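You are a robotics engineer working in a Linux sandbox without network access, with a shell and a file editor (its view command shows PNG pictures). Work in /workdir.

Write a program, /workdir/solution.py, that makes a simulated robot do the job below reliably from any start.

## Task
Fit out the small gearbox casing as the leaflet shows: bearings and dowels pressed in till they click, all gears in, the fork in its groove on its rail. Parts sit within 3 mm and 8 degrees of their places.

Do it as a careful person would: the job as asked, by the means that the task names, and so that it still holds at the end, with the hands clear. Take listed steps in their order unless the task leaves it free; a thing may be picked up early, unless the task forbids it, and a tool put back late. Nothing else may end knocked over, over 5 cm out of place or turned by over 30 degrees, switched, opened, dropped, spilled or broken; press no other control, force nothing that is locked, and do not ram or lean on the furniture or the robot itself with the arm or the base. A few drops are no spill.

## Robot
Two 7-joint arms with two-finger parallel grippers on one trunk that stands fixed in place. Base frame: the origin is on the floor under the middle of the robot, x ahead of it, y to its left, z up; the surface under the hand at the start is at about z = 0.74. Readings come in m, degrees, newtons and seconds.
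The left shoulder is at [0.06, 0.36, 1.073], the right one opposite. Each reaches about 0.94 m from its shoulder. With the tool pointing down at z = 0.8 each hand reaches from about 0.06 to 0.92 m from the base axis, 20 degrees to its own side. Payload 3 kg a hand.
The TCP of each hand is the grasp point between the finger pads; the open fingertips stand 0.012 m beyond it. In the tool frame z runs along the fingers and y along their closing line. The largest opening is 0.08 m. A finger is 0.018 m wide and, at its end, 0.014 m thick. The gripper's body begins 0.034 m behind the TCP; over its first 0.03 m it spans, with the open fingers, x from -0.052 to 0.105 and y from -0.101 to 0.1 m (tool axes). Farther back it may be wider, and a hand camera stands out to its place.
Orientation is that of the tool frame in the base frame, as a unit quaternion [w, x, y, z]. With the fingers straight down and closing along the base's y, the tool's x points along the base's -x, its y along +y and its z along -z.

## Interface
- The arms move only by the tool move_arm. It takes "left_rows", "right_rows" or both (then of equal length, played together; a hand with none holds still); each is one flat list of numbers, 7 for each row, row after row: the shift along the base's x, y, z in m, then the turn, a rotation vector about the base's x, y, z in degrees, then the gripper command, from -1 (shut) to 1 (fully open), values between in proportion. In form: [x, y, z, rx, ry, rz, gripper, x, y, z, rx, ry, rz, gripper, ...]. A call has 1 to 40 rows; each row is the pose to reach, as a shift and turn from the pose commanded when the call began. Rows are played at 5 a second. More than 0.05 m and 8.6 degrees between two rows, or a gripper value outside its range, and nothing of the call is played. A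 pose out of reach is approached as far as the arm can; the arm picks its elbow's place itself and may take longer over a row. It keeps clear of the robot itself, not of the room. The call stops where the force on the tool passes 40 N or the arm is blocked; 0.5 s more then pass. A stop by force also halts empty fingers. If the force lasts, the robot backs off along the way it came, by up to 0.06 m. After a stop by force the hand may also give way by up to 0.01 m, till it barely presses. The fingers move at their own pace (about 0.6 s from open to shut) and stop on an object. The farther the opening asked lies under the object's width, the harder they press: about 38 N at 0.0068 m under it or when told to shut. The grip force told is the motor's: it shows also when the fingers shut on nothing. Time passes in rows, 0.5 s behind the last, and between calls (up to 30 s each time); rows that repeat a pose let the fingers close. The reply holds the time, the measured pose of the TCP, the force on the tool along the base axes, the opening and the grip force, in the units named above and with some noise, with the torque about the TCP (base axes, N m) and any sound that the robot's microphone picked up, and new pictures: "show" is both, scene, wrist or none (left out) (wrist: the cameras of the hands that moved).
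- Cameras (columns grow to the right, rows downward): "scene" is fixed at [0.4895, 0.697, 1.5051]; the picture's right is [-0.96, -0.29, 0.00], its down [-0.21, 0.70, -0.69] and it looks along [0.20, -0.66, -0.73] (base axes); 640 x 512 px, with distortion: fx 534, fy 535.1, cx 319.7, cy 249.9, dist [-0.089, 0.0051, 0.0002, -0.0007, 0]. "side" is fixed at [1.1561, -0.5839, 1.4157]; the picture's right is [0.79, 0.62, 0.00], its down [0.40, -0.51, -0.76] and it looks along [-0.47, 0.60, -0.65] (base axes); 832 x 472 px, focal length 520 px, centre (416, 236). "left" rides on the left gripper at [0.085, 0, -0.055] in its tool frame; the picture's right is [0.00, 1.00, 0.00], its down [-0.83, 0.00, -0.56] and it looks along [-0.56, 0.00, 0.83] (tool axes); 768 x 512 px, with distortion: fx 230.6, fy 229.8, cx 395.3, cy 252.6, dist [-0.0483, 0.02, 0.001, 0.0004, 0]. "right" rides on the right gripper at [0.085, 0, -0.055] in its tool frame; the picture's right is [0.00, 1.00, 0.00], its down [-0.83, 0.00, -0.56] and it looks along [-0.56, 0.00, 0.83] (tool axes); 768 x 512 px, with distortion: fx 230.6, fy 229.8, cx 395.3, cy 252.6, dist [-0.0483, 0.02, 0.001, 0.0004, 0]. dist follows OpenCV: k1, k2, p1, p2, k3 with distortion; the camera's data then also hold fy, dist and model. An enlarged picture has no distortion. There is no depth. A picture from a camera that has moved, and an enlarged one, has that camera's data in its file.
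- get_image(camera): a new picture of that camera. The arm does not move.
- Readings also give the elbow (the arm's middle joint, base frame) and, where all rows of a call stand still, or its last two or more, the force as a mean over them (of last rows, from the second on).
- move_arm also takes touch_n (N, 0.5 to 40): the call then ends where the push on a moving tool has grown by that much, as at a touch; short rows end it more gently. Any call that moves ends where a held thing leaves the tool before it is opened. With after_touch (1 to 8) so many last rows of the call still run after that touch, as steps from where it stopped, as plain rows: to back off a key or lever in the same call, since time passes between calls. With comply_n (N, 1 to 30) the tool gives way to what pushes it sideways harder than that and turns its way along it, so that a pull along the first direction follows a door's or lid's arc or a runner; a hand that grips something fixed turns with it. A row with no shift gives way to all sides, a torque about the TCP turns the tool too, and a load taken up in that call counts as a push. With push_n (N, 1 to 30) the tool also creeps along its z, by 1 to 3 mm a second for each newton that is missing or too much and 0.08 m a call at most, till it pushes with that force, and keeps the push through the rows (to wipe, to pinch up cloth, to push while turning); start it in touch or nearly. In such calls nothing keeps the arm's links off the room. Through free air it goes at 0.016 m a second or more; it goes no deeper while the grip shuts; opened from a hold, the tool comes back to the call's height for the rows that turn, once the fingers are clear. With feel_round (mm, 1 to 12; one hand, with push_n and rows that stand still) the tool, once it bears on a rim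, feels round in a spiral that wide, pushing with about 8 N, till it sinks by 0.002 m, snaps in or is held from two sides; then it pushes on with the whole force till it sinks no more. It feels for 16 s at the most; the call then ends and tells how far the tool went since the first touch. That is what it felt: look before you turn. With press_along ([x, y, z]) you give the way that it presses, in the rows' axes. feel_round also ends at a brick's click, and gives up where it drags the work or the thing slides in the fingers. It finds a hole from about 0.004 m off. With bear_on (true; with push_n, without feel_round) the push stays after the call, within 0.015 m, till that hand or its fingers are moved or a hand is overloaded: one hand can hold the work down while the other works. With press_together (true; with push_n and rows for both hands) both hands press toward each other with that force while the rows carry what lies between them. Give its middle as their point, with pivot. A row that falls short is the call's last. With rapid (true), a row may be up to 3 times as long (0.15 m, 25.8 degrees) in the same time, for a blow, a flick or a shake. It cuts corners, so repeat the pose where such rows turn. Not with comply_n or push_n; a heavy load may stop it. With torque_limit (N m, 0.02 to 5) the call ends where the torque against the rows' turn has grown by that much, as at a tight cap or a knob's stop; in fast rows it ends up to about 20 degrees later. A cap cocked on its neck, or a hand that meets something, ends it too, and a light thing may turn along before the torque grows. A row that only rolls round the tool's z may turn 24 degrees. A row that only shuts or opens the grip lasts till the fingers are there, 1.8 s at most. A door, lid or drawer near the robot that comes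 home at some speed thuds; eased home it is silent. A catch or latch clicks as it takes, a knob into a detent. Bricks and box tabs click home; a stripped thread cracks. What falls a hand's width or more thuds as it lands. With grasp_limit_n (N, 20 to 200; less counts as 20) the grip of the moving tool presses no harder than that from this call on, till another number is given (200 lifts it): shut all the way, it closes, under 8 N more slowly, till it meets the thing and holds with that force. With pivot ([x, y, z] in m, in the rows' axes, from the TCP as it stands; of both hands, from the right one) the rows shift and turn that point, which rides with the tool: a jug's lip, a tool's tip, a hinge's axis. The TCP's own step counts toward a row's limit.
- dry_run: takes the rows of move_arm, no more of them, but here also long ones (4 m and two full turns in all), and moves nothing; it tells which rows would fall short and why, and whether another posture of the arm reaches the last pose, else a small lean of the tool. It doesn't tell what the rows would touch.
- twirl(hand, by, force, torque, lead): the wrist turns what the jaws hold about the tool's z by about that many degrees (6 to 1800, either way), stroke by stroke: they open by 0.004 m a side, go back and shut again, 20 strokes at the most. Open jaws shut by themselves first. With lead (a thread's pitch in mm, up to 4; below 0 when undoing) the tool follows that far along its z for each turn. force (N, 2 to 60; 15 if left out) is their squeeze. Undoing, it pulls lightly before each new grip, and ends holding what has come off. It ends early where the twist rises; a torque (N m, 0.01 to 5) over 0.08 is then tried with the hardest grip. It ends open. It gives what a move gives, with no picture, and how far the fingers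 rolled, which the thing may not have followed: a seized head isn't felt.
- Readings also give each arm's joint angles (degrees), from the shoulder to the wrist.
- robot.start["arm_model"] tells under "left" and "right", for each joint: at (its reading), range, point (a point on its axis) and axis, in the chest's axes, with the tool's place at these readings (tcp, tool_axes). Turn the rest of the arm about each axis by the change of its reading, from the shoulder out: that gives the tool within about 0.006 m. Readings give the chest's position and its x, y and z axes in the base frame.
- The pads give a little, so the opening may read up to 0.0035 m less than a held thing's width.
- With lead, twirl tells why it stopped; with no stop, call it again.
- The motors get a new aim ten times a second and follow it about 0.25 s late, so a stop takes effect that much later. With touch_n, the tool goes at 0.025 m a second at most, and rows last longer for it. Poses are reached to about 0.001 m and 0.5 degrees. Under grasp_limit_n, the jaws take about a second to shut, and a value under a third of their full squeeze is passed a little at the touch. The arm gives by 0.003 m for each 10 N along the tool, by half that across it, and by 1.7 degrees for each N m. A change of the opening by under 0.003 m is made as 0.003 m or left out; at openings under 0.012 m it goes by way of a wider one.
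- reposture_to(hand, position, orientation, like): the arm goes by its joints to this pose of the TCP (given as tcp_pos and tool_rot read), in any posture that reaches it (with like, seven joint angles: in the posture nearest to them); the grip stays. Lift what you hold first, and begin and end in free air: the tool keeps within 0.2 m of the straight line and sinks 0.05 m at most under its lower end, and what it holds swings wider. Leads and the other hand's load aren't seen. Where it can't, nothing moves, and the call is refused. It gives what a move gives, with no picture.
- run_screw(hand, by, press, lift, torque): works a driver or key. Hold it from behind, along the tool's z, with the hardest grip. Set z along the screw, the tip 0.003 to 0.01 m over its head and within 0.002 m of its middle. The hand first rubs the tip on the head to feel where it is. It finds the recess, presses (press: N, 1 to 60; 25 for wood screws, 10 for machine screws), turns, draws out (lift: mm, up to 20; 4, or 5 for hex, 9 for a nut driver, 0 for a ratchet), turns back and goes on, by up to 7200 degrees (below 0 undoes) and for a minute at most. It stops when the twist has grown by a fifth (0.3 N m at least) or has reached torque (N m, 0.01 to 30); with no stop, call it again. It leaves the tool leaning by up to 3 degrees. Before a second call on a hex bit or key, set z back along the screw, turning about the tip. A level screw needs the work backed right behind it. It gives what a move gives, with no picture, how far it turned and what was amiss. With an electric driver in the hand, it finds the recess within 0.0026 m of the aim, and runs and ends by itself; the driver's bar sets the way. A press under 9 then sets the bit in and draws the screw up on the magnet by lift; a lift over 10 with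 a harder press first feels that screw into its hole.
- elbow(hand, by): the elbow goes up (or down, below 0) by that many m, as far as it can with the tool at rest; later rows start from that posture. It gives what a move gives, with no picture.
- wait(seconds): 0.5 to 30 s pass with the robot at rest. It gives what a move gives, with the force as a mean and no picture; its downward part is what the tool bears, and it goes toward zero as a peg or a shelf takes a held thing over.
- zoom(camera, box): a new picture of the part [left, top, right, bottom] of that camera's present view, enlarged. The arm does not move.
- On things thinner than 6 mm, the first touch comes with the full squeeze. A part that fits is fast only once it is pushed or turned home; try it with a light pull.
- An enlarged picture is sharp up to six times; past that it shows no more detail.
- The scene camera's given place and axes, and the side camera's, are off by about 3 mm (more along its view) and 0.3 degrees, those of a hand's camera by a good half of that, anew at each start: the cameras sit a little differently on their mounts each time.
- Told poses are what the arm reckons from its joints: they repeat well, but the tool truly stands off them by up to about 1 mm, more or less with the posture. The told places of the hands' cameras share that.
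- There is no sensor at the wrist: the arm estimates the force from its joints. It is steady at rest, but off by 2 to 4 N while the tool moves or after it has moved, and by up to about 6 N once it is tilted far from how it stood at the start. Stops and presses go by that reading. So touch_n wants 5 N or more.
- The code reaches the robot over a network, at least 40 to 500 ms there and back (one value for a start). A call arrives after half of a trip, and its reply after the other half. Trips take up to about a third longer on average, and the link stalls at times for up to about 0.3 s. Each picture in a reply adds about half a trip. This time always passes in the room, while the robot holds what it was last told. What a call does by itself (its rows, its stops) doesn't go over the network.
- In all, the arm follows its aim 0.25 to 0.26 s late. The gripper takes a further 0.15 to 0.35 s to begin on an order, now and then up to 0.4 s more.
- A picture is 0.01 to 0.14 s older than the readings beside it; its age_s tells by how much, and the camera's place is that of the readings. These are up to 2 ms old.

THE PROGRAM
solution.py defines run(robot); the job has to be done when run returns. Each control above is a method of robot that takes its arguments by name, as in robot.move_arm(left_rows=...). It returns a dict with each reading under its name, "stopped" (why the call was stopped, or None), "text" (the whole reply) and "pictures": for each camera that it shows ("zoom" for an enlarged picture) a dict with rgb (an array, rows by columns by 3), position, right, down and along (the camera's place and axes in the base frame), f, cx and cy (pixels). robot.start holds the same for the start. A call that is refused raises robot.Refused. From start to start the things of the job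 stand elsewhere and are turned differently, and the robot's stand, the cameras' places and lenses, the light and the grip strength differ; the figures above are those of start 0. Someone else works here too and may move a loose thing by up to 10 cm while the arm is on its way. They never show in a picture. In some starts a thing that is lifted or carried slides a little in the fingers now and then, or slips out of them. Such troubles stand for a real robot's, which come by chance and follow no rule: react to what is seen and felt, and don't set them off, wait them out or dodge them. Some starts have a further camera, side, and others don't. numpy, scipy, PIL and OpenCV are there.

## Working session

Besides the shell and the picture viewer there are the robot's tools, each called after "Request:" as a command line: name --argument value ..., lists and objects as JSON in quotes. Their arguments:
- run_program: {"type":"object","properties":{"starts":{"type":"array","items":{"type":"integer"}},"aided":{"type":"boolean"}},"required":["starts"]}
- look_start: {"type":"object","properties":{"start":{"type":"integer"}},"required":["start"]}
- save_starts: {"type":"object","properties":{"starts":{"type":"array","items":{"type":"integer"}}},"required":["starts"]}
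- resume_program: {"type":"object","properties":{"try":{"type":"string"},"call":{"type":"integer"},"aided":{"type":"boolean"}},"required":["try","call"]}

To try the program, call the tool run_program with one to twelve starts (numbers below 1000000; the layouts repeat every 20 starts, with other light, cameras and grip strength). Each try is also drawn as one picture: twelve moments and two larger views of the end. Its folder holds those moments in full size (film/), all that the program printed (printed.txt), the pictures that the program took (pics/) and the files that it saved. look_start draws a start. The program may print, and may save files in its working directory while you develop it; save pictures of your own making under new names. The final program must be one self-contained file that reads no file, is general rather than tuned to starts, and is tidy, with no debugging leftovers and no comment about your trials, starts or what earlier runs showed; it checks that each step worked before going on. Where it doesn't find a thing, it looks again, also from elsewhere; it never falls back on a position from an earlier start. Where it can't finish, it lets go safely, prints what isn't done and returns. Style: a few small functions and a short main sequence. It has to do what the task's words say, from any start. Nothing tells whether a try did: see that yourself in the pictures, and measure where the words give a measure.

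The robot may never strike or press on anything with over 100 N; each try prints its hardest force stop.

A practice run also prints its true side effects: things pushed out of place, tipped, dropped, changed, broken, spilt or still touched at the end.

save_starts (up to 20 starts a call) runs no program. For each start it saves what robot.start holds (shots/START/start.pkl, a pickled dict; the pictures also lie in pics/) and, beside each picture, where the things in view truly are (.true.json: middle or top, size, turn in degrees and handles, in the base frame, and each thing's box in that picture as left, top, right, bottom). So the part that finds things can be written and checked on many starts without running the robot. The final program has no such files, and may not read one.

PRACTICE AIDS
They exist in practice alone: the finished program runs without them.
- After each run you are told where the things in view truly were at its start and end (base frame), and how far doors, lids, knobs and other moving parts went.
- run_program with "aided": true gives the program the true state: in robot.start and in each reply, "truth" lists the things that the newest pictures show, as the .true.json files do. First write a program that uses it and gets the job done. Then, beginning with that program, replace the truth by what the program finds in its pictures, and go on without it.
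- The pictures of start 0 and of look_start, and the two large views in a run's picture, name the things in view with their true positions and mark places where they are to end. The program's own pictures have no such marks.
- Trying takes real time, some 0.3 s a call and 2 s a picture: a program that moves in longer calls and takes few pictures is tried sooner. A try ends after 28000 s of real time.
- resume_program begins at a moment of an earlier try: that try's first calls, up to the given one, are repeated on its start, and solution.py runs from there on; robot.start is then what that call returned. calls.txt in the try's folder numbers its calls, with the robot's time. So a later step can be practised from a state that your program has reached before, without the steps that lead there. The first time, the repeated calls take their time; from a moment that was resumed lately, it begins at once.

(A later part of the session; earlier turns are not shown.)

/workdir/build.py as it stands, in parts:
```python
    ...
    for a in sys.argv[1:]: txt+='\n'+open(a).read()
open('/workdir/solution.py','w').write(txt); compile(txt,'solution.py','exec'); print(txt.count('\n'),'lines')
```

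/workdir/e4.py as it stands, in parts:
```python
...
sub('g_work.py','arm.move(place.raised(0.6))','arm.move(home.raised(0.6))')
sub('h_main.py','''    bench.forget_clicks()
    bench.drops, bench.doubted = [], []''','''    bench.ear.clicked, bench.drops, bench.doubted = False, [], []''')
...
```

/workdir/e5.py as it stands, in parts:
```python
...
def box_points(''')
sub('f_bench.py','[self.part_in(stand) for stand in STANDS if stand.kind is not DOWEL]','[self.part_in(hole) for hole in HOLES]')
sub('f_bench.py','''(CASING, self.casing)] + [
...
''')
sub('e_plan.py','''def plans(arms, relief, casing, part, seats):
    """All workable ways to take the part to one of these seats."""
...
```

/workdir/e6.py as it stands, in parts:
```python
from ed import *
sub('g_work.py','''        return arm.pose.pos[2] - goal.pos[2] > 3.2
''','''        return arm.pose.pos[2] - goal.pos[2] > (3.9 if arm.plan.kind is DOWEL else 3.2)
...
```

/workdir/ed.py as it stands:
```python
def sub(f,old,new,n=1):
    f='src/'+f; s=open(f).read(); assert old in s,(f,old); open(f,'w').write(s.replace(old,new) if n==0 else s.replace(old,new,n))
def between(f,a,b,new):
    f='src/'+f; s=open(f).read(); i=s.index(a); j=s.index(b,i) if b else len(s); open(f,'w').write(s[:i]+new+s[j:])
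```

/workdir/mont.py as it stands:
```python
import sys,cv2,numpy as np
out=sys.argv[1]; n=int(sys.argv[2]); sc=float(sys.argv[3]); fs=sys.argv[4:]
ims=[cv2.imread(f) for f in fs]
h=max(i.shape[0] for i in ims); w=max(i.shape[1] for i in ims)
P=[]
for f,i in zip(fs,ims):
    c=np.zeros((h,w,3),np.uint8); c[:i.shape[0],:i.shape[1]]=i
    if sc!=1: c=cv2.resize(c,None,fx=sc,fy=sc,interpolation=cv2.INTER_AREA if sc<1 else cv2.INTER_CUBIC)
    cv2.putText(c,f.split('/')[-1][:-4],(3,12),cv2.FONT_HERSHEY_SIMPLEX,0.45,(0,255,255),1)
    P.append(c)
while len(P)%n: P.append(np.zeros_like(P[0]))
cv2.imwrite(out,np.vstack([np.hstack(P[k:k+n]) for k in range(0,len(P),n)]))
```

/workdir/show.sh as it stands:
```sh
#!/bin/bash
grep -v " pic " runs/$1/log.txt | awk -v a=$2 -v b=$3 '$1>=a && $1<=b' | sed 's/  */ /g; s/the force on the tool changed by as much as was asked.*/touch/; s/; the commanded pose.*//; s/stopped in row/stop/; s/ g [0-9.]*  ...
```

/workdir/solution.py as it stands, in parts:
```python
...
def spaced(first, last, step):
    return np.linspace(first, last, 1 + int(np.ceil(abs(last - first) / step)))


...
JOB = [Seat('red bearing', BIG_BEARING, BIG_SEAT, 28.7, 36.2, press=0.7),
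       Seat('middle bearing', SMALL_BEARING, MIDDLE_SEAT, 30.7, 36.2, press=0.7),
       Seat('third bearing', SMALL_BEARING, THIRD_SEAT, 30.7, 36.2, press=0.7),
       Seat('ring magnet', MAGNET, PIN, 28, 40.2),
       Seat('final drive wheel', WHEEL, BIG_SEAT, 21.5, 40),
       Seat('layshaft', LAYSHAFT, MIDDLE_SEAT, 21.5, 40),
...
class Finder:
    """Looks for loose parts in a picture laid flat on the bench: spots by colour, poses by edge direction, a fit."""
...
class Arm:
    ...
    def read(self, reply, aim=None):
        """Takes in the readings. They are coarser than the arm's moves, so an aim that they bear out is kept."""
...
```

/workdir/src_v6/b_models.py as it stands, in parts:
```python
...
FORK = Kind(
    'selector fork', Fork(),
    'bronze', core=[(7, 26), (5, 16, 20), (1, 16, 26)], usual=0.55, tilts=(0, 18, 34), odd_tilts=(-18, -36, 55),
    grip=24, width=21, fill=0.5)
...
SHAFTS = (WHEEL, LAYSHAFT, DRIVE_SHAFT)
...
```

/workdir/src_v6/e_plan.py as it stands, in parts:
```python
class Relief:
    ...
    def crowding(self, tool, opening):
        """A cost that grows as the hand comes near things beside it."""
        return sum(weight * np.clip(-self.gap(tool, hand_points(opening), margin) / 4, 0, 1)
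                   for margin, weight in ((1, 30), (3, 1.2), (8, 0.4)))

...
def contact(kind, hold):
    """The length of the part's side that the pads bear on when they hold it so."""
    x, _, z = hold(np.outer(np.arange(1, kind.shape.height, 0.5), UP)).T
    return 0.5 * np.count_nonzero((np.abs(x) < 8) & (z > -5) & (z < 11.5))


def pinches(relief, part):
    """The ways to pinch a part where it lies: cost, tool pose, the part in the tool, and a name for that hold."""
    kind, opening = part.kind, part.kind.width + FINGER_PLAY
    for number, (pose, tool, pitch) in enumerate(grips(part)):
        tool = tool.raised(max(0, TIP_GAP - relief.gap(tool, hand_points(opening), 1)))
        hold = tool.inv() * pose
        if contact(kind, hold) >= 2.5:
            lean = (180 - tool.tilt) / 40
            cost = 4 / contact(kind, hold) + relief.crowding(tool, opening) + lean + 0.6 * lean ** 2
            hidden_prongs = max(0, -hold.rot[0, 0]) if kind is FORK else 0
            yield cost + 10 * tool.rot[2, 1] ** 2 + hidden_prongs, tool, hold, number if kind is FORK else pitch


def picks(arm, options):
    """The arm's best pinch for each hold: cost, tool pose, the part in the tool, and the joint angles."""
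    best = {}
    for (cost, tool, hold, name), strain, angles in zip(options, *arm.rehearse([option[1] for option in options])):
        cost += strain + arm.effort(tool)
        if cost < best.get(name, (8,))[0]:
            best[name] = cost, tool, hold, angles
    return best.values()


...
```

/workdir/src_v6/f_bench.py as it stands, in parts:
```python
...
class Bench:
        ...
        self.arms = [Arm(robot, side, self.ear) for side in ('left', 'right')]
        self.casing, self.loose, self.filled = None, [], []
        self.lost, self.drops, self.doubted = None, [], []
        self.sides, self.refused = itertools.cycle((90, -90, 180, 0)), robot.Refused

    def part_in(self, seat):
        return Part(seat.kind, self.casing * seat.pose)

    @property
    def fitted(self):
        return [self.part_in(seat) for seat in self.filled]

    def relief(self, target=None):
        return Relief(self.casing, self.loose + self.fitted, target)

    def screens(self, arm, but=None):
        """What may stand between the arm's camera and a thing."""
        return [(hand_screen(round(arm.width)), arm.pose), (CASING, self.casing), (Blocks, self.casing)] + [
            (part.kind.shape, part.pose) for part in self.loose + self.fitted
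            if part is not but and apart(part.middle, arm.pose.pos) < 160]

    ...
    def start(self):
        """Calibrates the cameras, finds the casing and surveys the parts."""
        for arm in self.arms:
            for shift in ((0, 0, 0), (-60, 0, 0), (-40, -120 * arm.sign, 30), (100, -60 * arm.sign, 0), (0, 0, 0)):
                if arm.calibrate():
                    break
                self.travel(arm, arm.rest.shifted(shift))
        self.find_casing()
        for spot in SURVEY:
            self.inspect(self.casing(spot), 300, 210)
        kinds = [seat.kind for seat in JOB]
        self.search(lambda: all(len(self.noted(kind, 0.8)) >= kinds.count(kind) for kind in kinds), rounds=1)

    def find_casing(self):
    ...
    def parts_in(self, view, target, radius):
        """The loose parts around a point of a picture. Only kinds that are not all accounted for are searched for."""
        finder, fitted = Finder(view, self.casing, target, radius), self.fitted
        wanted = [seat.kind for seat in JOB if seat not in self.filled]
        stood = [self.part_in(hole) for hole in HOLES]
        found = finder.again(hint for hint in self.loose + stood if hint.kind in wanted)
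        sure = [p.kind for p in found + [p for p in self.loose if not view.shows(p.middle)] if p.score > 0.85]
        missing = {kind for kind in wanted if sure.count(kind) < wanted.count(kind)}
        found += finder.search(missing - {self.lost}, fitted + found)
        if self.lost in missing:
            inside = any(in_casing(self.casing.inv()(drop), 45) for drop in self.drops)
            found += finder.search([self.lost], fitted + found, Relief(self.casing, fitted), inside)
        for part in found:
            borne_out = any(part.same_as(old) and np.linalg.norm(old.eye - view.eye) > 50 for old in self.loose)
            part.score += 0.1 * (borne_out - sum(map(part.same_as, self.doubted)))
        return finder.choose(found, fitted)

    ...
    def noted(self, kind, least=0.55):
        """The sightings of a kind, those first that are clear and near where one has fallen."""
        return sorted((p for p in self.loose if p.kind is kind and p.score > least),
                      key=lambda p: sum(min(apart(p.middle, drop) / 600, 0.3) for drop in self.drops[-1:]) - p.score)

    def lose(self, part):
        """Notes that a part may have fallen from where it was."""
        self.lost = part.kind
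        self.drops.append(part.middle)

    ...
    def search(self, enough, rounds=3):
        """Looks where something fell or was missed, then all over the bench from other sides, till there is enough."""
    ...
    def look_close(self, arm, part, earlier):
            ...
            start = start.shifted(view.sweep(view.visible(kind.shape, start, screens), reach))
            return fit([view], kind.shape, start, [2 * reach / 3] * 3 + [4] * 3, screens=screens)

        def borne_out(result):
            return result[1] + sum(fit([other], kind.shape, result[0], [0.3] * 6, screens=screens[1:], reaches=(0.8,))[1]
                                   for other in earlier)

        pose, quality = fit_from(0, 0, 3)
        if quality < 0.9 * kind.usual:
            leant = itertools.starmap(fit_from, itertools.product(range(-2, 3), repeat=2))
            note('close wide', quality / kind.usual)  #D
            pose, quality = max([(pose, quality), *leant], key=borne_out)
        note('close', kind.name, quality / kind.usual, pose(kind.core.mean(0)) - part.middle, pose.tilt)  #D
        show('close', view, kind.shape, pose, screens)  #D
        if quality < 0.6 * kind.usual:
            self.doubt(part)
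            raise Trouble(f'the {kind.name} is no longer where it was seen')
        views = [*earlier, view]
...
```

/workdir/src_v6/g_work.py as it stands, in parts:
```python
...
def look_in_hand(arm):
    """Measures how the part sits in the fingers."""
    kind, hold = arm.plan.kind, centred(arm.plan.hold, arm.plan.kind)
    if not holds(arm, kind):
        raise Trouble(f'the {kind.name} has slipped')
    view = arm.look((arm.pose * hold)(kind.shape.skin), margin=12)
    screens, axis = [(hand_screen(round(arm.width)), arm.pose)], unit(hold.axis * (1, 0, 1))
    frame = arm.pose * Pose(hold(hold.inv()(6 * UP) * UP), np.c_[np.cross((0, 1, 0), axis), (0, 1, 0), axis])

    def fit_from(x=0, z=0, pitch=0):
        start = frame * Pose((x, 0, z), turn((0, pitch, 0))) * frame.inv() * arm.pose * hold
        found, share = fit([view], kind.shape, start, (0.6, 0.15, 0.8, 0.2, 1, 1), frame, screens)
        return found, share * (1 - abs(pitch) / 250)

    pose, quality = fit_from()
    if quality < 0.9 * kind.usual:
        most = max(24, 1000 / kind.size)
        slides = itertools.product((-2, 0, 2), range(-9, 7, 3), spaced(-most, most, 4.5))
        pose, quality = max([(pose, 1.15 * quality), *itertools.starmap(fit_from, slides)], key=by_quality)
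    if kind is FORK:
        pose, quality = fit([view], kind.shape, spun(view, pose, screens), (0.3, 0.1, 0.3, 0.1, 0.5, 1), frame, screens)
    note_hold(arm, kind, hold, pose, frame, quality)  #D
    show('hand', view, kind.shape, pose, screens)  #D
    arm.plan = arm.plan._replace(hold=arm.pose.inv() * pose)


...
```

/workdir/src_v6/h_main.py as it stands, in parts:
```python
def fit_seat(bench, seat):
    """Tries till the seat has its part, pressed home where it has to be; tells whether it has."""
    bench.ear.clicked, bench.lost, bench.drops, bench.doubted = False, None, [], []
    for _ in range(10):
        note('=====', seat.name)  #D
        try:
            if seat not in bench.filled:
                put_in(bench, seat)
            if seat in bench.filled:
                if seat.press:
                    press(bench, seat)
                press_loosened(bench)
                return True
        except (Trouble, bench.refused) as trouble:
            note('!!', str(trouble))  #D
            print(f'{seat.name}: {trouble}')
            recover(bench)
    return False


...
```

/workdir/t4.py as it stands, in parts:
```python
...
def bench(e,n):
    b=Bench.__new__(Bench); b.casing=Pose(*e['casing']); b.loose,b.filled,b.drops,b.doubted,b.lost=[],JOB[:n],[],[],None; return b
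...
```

```bash
cd /workdir && for s in 121 131; do grep " seen " runs/026_start$s/log.txt | tr ';' '\n' | sed 's/.*seen //; s/^ //' | awk '{n=NF; x=$(n-3); y=$(n-2); gsub(/[()]/,"",x); if (x>-110 && x<0 && y<-50 && y>-165) print}' | sort | uniq | head -20; echo; done; grep " seen " runs/026_start121/log.txt | head -8 | cut -c1-420
```

```text
layshaft 0.82 (-40.6 -103.8 57.5) t21
ring magnet 0.96 (-133.2 -162.2 20.9) t5
ring magnet 1.07 (-134.4 -162.2 24.4) t7
ring magnet 1.08 (-133.4 -160.4 23.1) t2
ring magnet 1.10 (-132.9 -163.1 21.9) t4

layshaft 0.69 (-45.6 -106.2 61.9) t32
layshaft 0.73 (-7.6 -70.0 69.3) t10
layshaft 0.99 (-123.1 -105.8 38.0) t87
layshaft 1.00 (-122.7 -106.6 37.6) t61
ring magnet 1.10 (-110.8 -103.8 22.2) t2
ring magnet 1.14 (-111.8 -103.7 24.5) t5

   20 seen red bearing 1.02 (-14.9 -175.2 22.6) t0; selector fork 1.01 (-0.05 -252.2 28.8) t18; small bearing 0.91 (-119.9 -211.3 20.6) t1; dowel 1.07 (25.7 -345.9 4.74) t97; dowel 0.97 (-51.2 -243.7 16.6) t89
   29 seen red bearing 1.05 (-14.8 -175.9 22.5) t2; selector fork 1.10 (0.48 -252.6 28.0) t17; small bearing 0.96 (-119.8 -211.9 26.2) t17; reverse gear 1.02 (70.3 -185.1 24.1) t0; dowel 1.36 (26.3 -345.9 4.42) t91; dowel 1.19 (-51.2 -243.7 17.4) t99; ring magnet 0.96 (-133.2 -162.2 20.9) t5
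   34 seen red bearing 1.16 (-14.6 -176.1 22.6) t0; small bearing 1.13 (-119.6 -211.8 21.1) t1; layshaft 1.15 (-140.8 87.2 56.4) t1; reverse gear 1.26 (70.3 -185.2 24.2) t0; small bearing 0.91 (-117.4 -2.89 19.2) t8; ring magnet 1.10 (-132.9 -163.1 21.9) t4; dowel 1.17 (-50.9 -243.2 17.2) t90; layshaft 0.82 (-40.6 -103.8 57.5) t21
   40 seen small bearing 1.01 (-116.8 -3.23 19.8) t3; layshaft 1.43 (-140.3 87.1 55.5) t1; selector rail 1.04 (-93.8 159.4 99.9) t1
   52 seen drive shaft 1.07 (38.8 333.6 75.4) t3; final drive wheel 0.95 (-55.7 370.7 32.2) t38; selector rail 1.20 (-93.9 159.2 100.0) t0
   58 seen drive shaft 1.11 (40.1 332.8 73.6) t1; final drive wheel 1.12 (-55.3 369.9 32.3) t38
   63 seen red bearing 1.05 (-14.7 -176.2 21.5) t2; selector fork 1.03 (0.08 -252.9 28.5) t17; reverse gear 1.13 (70.4 -185.4 23.8) t0; dowel 1.13 (-50.9 -244.2 16.3) t91
  109 seen small bearing 1.03 (-120.1 -209.5 21.0) t1; selector fork 1.06 (0.92 -250.4 28.9) t18; ring magnet 1.08 (-133.4 -160.4 23.1) t2; dowel 1.25 (-50.6 -241.7 16.4) t90awk: cmd. line:1: (FILENAME=- FNR=64) fatal: attempt to access field -3
awk: cmd. line:1: (FILENAME=- FNR=97) fatal: attempt to access field -3
```

```bash
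cd /workdir && ./show.sh 026_start131 345 470 150 | grep -v refit; grep " pic " runs/026_start131/log.txt | awk '$1>345 && $1<430'; for s in 126 138 139; do grep -B3 -A3 "passed\|40 N\|limit" runs/026_start$s/log.txt | sed 's/  */ /g; s/ q \[[^ ]*//' | cut -c1-330; echo; done
```

```text
 358 seen layshaft 1.13 (25.0 135.9 56.7) t129
 358 plan none
 362 close wide 0.80
 362 close layshaft 0.81 (-0.00 -0.33 -0.13) 128.89
 362 part est (697.4 235.5 802.0) tilt 128.66 low 0.41 est-true (-0.63 -0.48 1.02) true tilt 127.00
 362 turn over
 373 mv l 6 touch_n at (688.4 215.1 819.8) err (-0.13 -0.87 0.29) 0.00 F (-1.10 0.80 1.20) w 19.10 
 382 mv l 6 touch_n at (539.1 -40.7 777.6) err (-0.07 -1.14 1.95) 0.00 F (-0.40 -0.30 2.20) w 10.70 
 388 ===== layshaft
 392 seen layshaft 0.99 (-123.1 -105.8 38.0) t87; layshaft 0.90 (-63.8 -41.9 65.0) t35; dowel 1.13 (-97.7 -238.1 16.7) t89
 392 plan 3.3 l pick(y-108 t7) place(y-75 t80) -> shaft hole contact 13.0
 409 close layshaft 0.98 (-0.27 -0.44 2.21) 90.61
 409 part est (548.0 -8.6 780.2) tilt 90.00 low -1.25 est-true (-1.03 -0.63 0.18) true tilt 90.00
 409 plan 3.3 l pick(y-109 t15) place(y-75 t75) -> shaft hole contact 6.5
 414 mv l 6 touch_n at (558.7 22.1 791.5) err (0.41 -0.40 0.24) 0.00 F (-0.80 1.20 1.70) w 20.00 
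 421 hold 0.94 shift (-0.12 0.03 0.04) rot (0.01 19.4 -0.03) w 13.30
 421 hand est (698.0 375.4 856.8) tilt 19.10 low 46.38 est-true (1.04 -6.6 1.78) true tilt 29.00
 421 replan 1.04
 425 hold 1.05 shift (0.05 0.03 -0.15) rot (0.00 -0.13 0.00) w 13.30
 425 hand est (699.5 366.1 855.7) tilt 0.11 low 45.03 est-true (1.50 -4.94 3.67) true tilt 9.00
 428 mv l 8 touch_n at (702.6 355.6 856.7) err (0.19 -0.05 -0.41) 0.00 F (1.00 -0.20 -1.20) w 13.30 
 428 hold 1.04 shift (-0.03 0.03 -0.04) rot (0.00 -0.01 -0.00) w 13.30
 428 hand est (700.1 366.1 820.1) tilt 0.10 low 9.49 est-true (1.13 -4.86 4.13) true tilt 9.00
 431 over est (700.2 365.3 814.7) tilt 0.00 low 4.03
 433 mv l 13 touch_n at (703.6 355.0 850.7) err (0.97 -0.55 22.9) 0.00 F (2.10 -1.50 2.30) w 13.30 stop 5 (left hand): touch
 436 mv l 10 push_n,press_along at (703.6 355.0 850.7) err (-0.40 0.50 0.00) 0.00 F (2.00 0.00 6.0) w 13.30 
 453 mv l 5 FEEL at (704.6 354.0 847.9) err (1.00 -1.00 -2.80) 0.00 F (1.50 -1.80 4.70) w 13.30 went: [0.0015, -0.0015, -0.0026]
 453 depth (1.97 -1.55 20.1)
 453 !! again: the layshaft did not go in
 454 mv l 4 at (704.5 354.9 860.7) err (-0.10 0.90 -2.20) 0.00 F (2.80 -1.50 -3.00) w 13.30 
 456 hold 1.04 shift (0.47 -0.01 -0.24) rot (0.01 -0.07 -0.00) w 13.30
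 456 hand est (699.9 365.5 855.9) tilt 0.16 low 45.28 est-true (2.90 -6.5 0.93) true tilt 11.00
 460 mv l 8 touch_n at (702.6 356.0 857.0) err (-0.35 0.28 -0.10) 0.00 F (1.90 -2.20 -0.20) w 13.30 
 460 hold 1.03 shift (0.01 0.01 -0.27) rot (0.01 0.09 0.00) w 13.30
 460 hand est (699.7 366.1 820.4) tilt 0.13 low 9.79 est-true (2.67 -5.9 0.43) true tilt 11.00
 461 over est (700.0 365.8 813.6) tilt 0.00 low 3.00
 463 mv l 12 touch_n at (703.1 355.2 848.0) err (0.57 -0.82 19.7) 0.00 F (2.20 -0.70 0.40) w 13.30 stop 5 (left hand): touch
 465 mv l 11 touch_n at (703.1 354.4 847.9) err (0.57 -1.62 19.6) 0.00 F (2.80 -0.20 -0.60) w 13.30 stop 5 (left hand): touch
 468 mv l 10 push_n,press_along at (703.1 354.4 847.9) err (-0.20 0.80 0.10) 0.00 F (1.60 -0.80 2.90) w 13.30 
  358       pic d054_seen call 191
  362       pic d055_close call 194
  392       pic d056_seen call 207
  409       pic d057_close call 210
  421       pic d058_hand call 216
  425       pic d059_hand call 218
  428       pic d060_hand call 221
 257 check est (626.2 9.7 777.5) tilt 0.27 low 11.94 est-true (1.25 0.66 1.49) true tilt 0.00
 262 mv r 5 touch_n at (625.8 9.6 795.4) err (0.00 0.16 -0.33) 0.00 F (-1.20 0.90 -0.10) w 0.00 g 23.80 
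 264 mv r 6 push_n,press_along at (625.9 10.2 794.2) err (0.10 0.56 -1.13) 0.00 F (-8.6 -3.40 18.0) w 0.00 g 23.60 
 265 mv r 10 push_n,press_along at (627.1 10.3 793.7) err (1.20 0.10 -0.50) 0.00 F (-0.30 0.30 0.00) w 0.30 g 0.00 heard: snap | stopped in row 3 (right hand): the force on the tool passed its limit at 40 N (the readings are from after the stop); the commanded pose is now the me
 265 press 0.57 True
 269 ===== ring magnet
 279 seen ring magnet 1.10 (-132.3 -126.8 23.2) t7

 79 check est (676.0 126.8 775.3) tilt 0.25 low 10.30 est-true (1.05 -0.24 0.33) true tilt 0.00
 83 mv r 5 touch_n at (676.0 126.2 793.9) err (0.03 -0.24 -0.09) 0.00 F (0.80 -0.60 0.10) w 0.00 g 33.30 
 85 mv r 6 push_n,press_along at (676.0 126.2 793.9) err (0.23 -0.04 -0.59) 0.00 F (-7.8 -7.6 16.9) w 0.00 g 33.40 
 86 mv r 10 push_n,press_along at (676.9 126.3 792.4) err (0.93 0.06 -1.49) 0.00 F (1.10 0.00 0.20) w 0.00 g 0.10 heard: snap | stopped in row 4 (right hand): the force on the tool passed its limit at 40 N (the readings are from after the stop); the commanded pose is now the me
 86 press 0.71 True
 87 ===== middle bearing
 98 seen small bearing 1.07 (-126.9 -193.7 20.6) t2; small bearing 1.08 (-71.4 -193.8 20.6) t1; ring magnet 1.11 (-137.1 -126.8 22.6) t2

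 170 refit (-0.10 -0.29 0.04) 0.05 0.11 0.51
 170 pic d031_casing call 104
 171 over est (524.5 -91.0 784.1) tilt 0.00 low 19.90
 173 mv r 5 touch_n at (524.3 -90.3 789.5) err (-0.04 0.63 0.86) 0.00 F (-3.10 -1.90 1.00) w 30.40 g 44.10 stopped in row 5 (right hand): the force on the tool passed its limit at 40 N (the readings are from after the stop); the commanded pose is now the me
 174 mv r 2 touch_n at (524.4 -91.0 788.6) err (-0.24 0.13 0.86) 0.00 F (-1.90 -0.10 2.30) w 30.40 g 43.60 
 174 depth (0.00 0.00 0.00)
 177 check 1.26 (-0.15 -0.18 0.64) 0.22
```

```bash
cd /workdir && python mont.py m1.png 2 0.8 runs/026_start131/d05[5789]_*.jpg
```

```text
(no output)
```

View /workdir/m1.png

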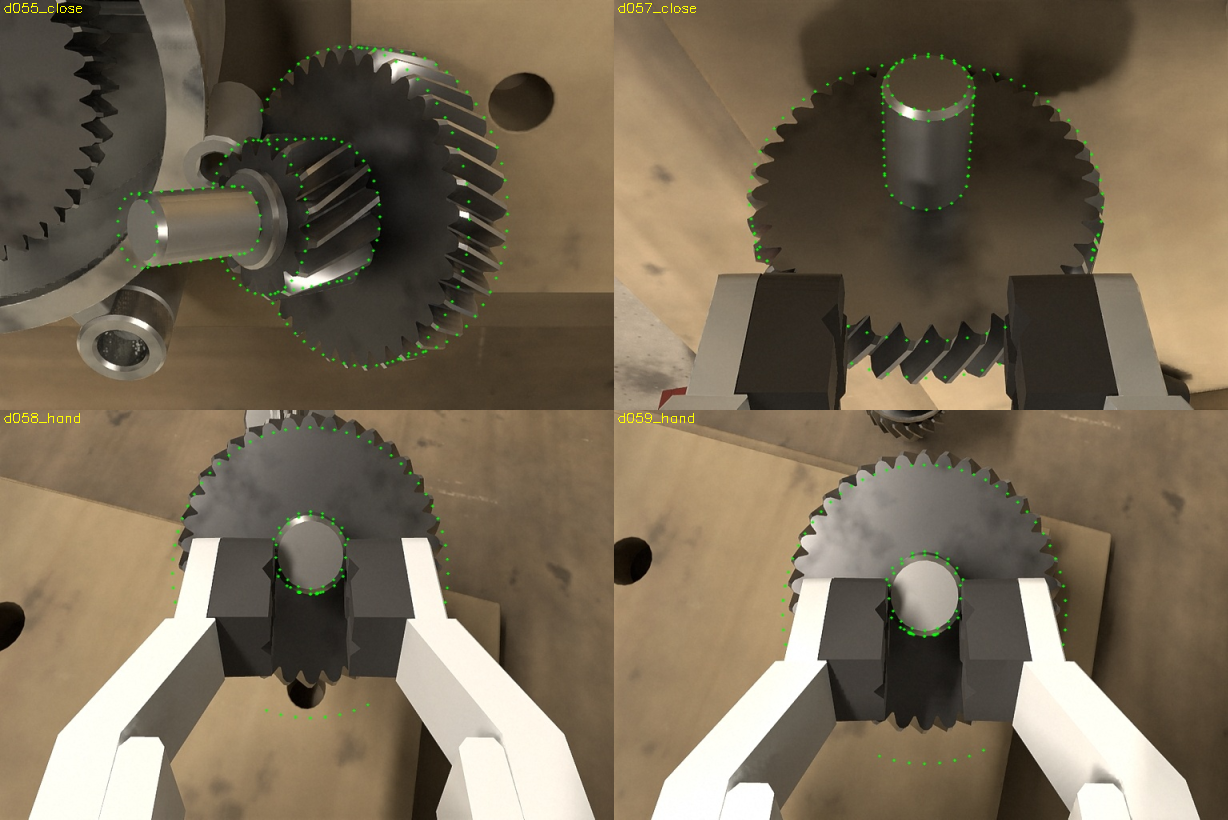

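```bash
cd /workdir && export OMP_NUM_THREADS=1 OPENBLAS_NUM_THREADS=1 && python - <<'E'
from ed import *
sub('g_work.py',"""        most = max(24, 1000 / kind.size)
        slides = itertools.product((-2, 0, 2), range(-9, 7, 3), spaced(-most, most, 4.5))
""","""        most = 24 if kind.flat else 45
        slides = itertools.product((-2, 0, 2), range(-9, 7, 3), spaced(-most, most, 4.5))
""")
sub('f_bench.py',"""    def lose(self, part):""","""    def tidy(self):
        \"\"\"Forgets what went wrong before, and the sightings that clearer ones leave no part for.\"\"\"
        self.ear.clicked, self.lost, self.drops, self.doubted = False, None, [], []
        self.loose = [part for part in self.loose
                      if len(self.noted(part.kind, part.score + 0.1)) < self.wanted.count(part.kind)]

    def lose(self, part):""")
sub('f_bench.py',"""    def relief(self, target=None):""","""    @property
    def wanted(self):
        return [seat.kind for seat in JOB if seat not in self.filled]

    def relief(self, target=None):""")
sub('f_bench.py',"""        finder, fitted = Finder(view, self.casing, target, radius), self.fitted
        wanted = [seat.kind for seat in JOB if seat not in self.filled]
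""","""        finder, fitted, wanted = Finder(view, self.casing, target, radius), self.fitted, self.wanted
""")
sub('f_bench.py',"""        kinds = [seat.kind for seat in JOB]
        self.search(lambda: all(len(self.noted(kind, 0.8)) >= kinds.count(kind) for kind in kinds), rounds=1)
""","""        self.search(lambda: all(len(self.noted(kind, 0.8)) >= self.wanted.count(kind) for kind in self.wanted), rounds=1)
""")
sub('h_main.py',"    bench.ear.clicked, bench.lost, bench.drops, bench.doubted = False, None, [], []\n","    bench.tidy()\n")
E
python build.py; python t9.py 026_start131 layshaft; sed -i 's/if quality < 0.9 \* kind.usual:\n        most/XX/' solution.py; python - <<'E'
s=open('/workdir/solution.py').read().replace("""    if quality < 0.9 * kind.usual:
        most""","""    if 1:
        most""")
open('/workdir/solution.py','w').write(s)
E
python t9.py 026_start131 layshaft; python build.py
```

```text
1856 lines
026_start131 d058_hand q 0.93 new-old (-0.38 1.52 -6.2) ang 0.9 new-true (0.65 -5.1 -4.41) old-true (1.04 -6.6 1.78) 1.9s
026_start131 d059_hand q 1.05 new-old (-0.00 -0.00 0.00) ang 0.0 new-true (1.50 -4.94 3.67) old-true (1.50 -4.94 3.67) 0.0s
026_start131 d060_hand q 1.04 new-old (-0.00 0.00 -0.00) ang 0.0 new-true (1.13 -4.86 4.13) old-true (1.13 -4.86 4.13) 0.0s
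026_start131 d061_hand q 1.04 new-old (-0.00 0.00 -0.00) ang 0.0 new-true (2.90 -6.5 0.93) old-true (2.90 -6.5 0.93) 0.0s
026_start131 d062_hand q 1.03 new-old (-0.00 -0.00 -0.00) ang 0.0 new-true (2.67 -5.9 0.43) old-true (2.67 -5.9 0.43) 0.0s
026_start131 d063_hand q 0.91 new-old (-0.00 -0.00 0.00) ang 0.0 new-true (2.42 -7.7 -1.81) old-true (2.42 -7.7 -1.81) 0.0s
026_start131 d064_hand q 1.03 new-old (0.00 0.00 -0.00) ang 0.0 new-true (3.06 -7.5 -1.48) old-true (3.06 -7.5 -1.48) 2.0s
026_start131 d069_hand q 0.92 new-old (0.00 -0.00 0.00) ang 0.0 new-true (0.13 0.64 -0.78) old-true (0.13 0.64 -0.78) 0.0s
026_start131 d071_hand q 0.96 new-old (-0.00 0.00 0.00) ang 0.0 new-true (-0.58 -0.04 -0.55) old-true (-0.58 -0.04 -0.55) 0.0s
026_start131 d058_hand q 0.93 new-old (-0.38 1.52 -6.2) ang 0.9 new-true (0.65 -5.1 -4.41) old-true (1.04 -6.6 1.78) 1.9s
026_start131 d059_hand q 1.21 new-old (-0.00 -0.00 0.00) ang 0.0 new-true (1.50 -4.94 3.67) old-true (1.50 -4.94 3.67) 1.9s
026_start131 d060_hand q 1.20 new-old (-0.00 0.00 -0.00) ang 0.0 new-true (1.13 -4.86 4.13) old-true (1.13 -4.86 4.13) 2.0s
026_start131 d061_hand q 1.19 new-old (-0.00 0.00 -0.00) ang 0.0 new-true (2.90 -6.5 0.93) old-true (2.90 -6.5 0.93) 2.0s
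026_start131 d062_hand q 1.18 new-old (-0.00 -0.00 -0.00) ang 0.0 new-true (2.67 -5.9 0.43) old-true (2.67 -5.9 0.43) 2.0s
026_start131 d063_hand q 1.05 new-old (-0.00 -0.00 0.00) ang 0.0 new-true (2.42 -7.7 -1.81) old-true (2.42 -7.7 -1.81) 2.0s
026_start131 d064_hand q 1.03 new-old (0.00 0.00 -0.00) ang 0.0 new-true (3.06 -7.5 -1.48) old-true (3.06 -7.5 -1.48) 1.9s
026_start131 d069_hand q 1.07 new-old (4.34 4.40 0.02) ang 9.3 new-true (4.47 5.0 -0.77) old-true (0.13 0.64 -0.78) 2.0s
026_start131 d071_hand q 1.10 new-old (-0.00 0.00 0.00) ang 0.0 new-true (-0.58 -0.04 -0.55) old-true (-0.58 -0.04 -0.55) 2.0s
1856 lines
```

```bash
cd /workdir && python - <<'E'
from ed import *
sub('g_work.py',"most = 24 if kind.flat else 45","most = max(24, 1000 / kind.size)")
between('e_plan.py',"        if contact(kind, hold) >= 2.5:","def picks",'''        bite, lean = contact(kind, hold), (180 - tool.tilt) / 40
        if bite >= 2.5:
            weak = 4 / bite + (kind in SHAFTS) * max(0, 11 - bite) / 3
            awkward = lean + 0.6 * lean ** 2 + 10 * tool.rot[2, 1] ** 2
            hidden_prongs = (kind is FORK) * max(0, -hold.rot[0, 0])
            cost = weak + awkward + hidden_prongs + relief.crowding(tool, opening)
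            yield cost, tool, hold, number if kind is FORK else pitch


''')
E
python build.py; ./show.sh 026_start126 625 720 150 | grep -v "refit\|mv " | head -30; grep " pic " runs/026_start126/log.txt | awk '$1>625 && $1<680'
```

```text
1858 lines
 629 depth (0.21 0.05 2.58)
 633 check 0.40 (0.06 0.83 -2.24) 1.28
 633 check est (686.7 142.5 798.1) tilt 1.28 low 35.91 est-true (0.71 0.51 -4.91) true tilt 10.00
 633 ===== far dowel
 639 seen dowel 0.79 (60.9 85.4 59.7) t7; dowel 0.70 (82.6 -13.7 21.7) t66
 639 plan 0.5 l pick(y-8 t3) place(y-15 t10) -> far dowel contact 13.5
 644 close wide 0.78
 644 close dowel 0.90 (-1.26 0.49 3.93) 7.85
 644 part est (684.1 141.6 803.6) tilt 6.96 low 40.98 est-true (-1.90 -0.35 0.57) true tilt 10.00
 644 plan 0.6 l pick(y-6 t7) place(y15 t0) -> far dowel contact 15.0
 653 hold 1.14 shift (0.14 0.01 -0.07) rot (0.00 -3.11 0.00) w 9.00
 653 hand est (686.3 141.9 851.8) tilt 3.20 low 89.42 est-true (-1.65 -0.10 0.75) true tilt 3.00
 659 hold 1.20 shift (0.02 0.02 0.03) rot (0.01 -0.42 0.00) w 9.00
 659 hand est (686.8 140.9 816.3) tilt 0.51 low 54.16 est-true (-1.18 -0.05 1.34) true tilt 0.00
 662 over est (686.7 141.5 809.3) tilt 0.00 low 47.25
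 666 depth (0.27 0.17 1.63)
 670 check 1.16 (0.79 0.16 3.21) 1.15
 670 check est (687.5 141.6 803.5) tilt 1.15 low 41.36 est-true (-0.55 -0.36 0.48) true tilt 2.00
 676 press 0.63 True
 679 ===== near dowel
 686 seen dowel 1.04 (73.5 -392.3 4.99) t90
 686 plan 3.0 r pick(y77 t10) place(y180 t80) -> near dowel contact 13.0
 690 close dowel 1.05 (-0.22 -0.51 0.63) 90.15
 690 part est (698.0 -336.5 745.4) tilt 90.00 low 0.53 est-true (0.99 0.53 0.40) true tilt 90.00
 690 plan 2.8 r pick(y77 t15) place(y180 t75) -> near dowel contact 13.5
 704 hold 1.21 shift (0.10 -0.01 0.09) rot (0.00 0.07 -0.00) w 8.40
 704 hand est (568.3 -48.5 851.0) tilt 0.07 low 89.01 est-true (0.31 0.48 2.05) true tilt 0.00
 709 hold 1.19 shift (0.06 -0.01 0.11) rot (0.00 0.07 -0.00) w 8.40
 709 hand est (570.2 -48.5 817.0) tilt 0.16 low 54.49 est-true (0.20 0.52 1.97) true tilt 0.00
 713 over est (570.8 -48.7 810.4) tilt 0.00 low 48.03
  633       pic d099_check call 333
  639       pic d100_seen call 336
  644       pic d101_close call 338
  653       pic d102_hand call 343
  653       pic d103_casing call 344
  659       pic d104_hand call 347
  659       pic d105_casing call 348
  670       pic d106_check call 354
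```

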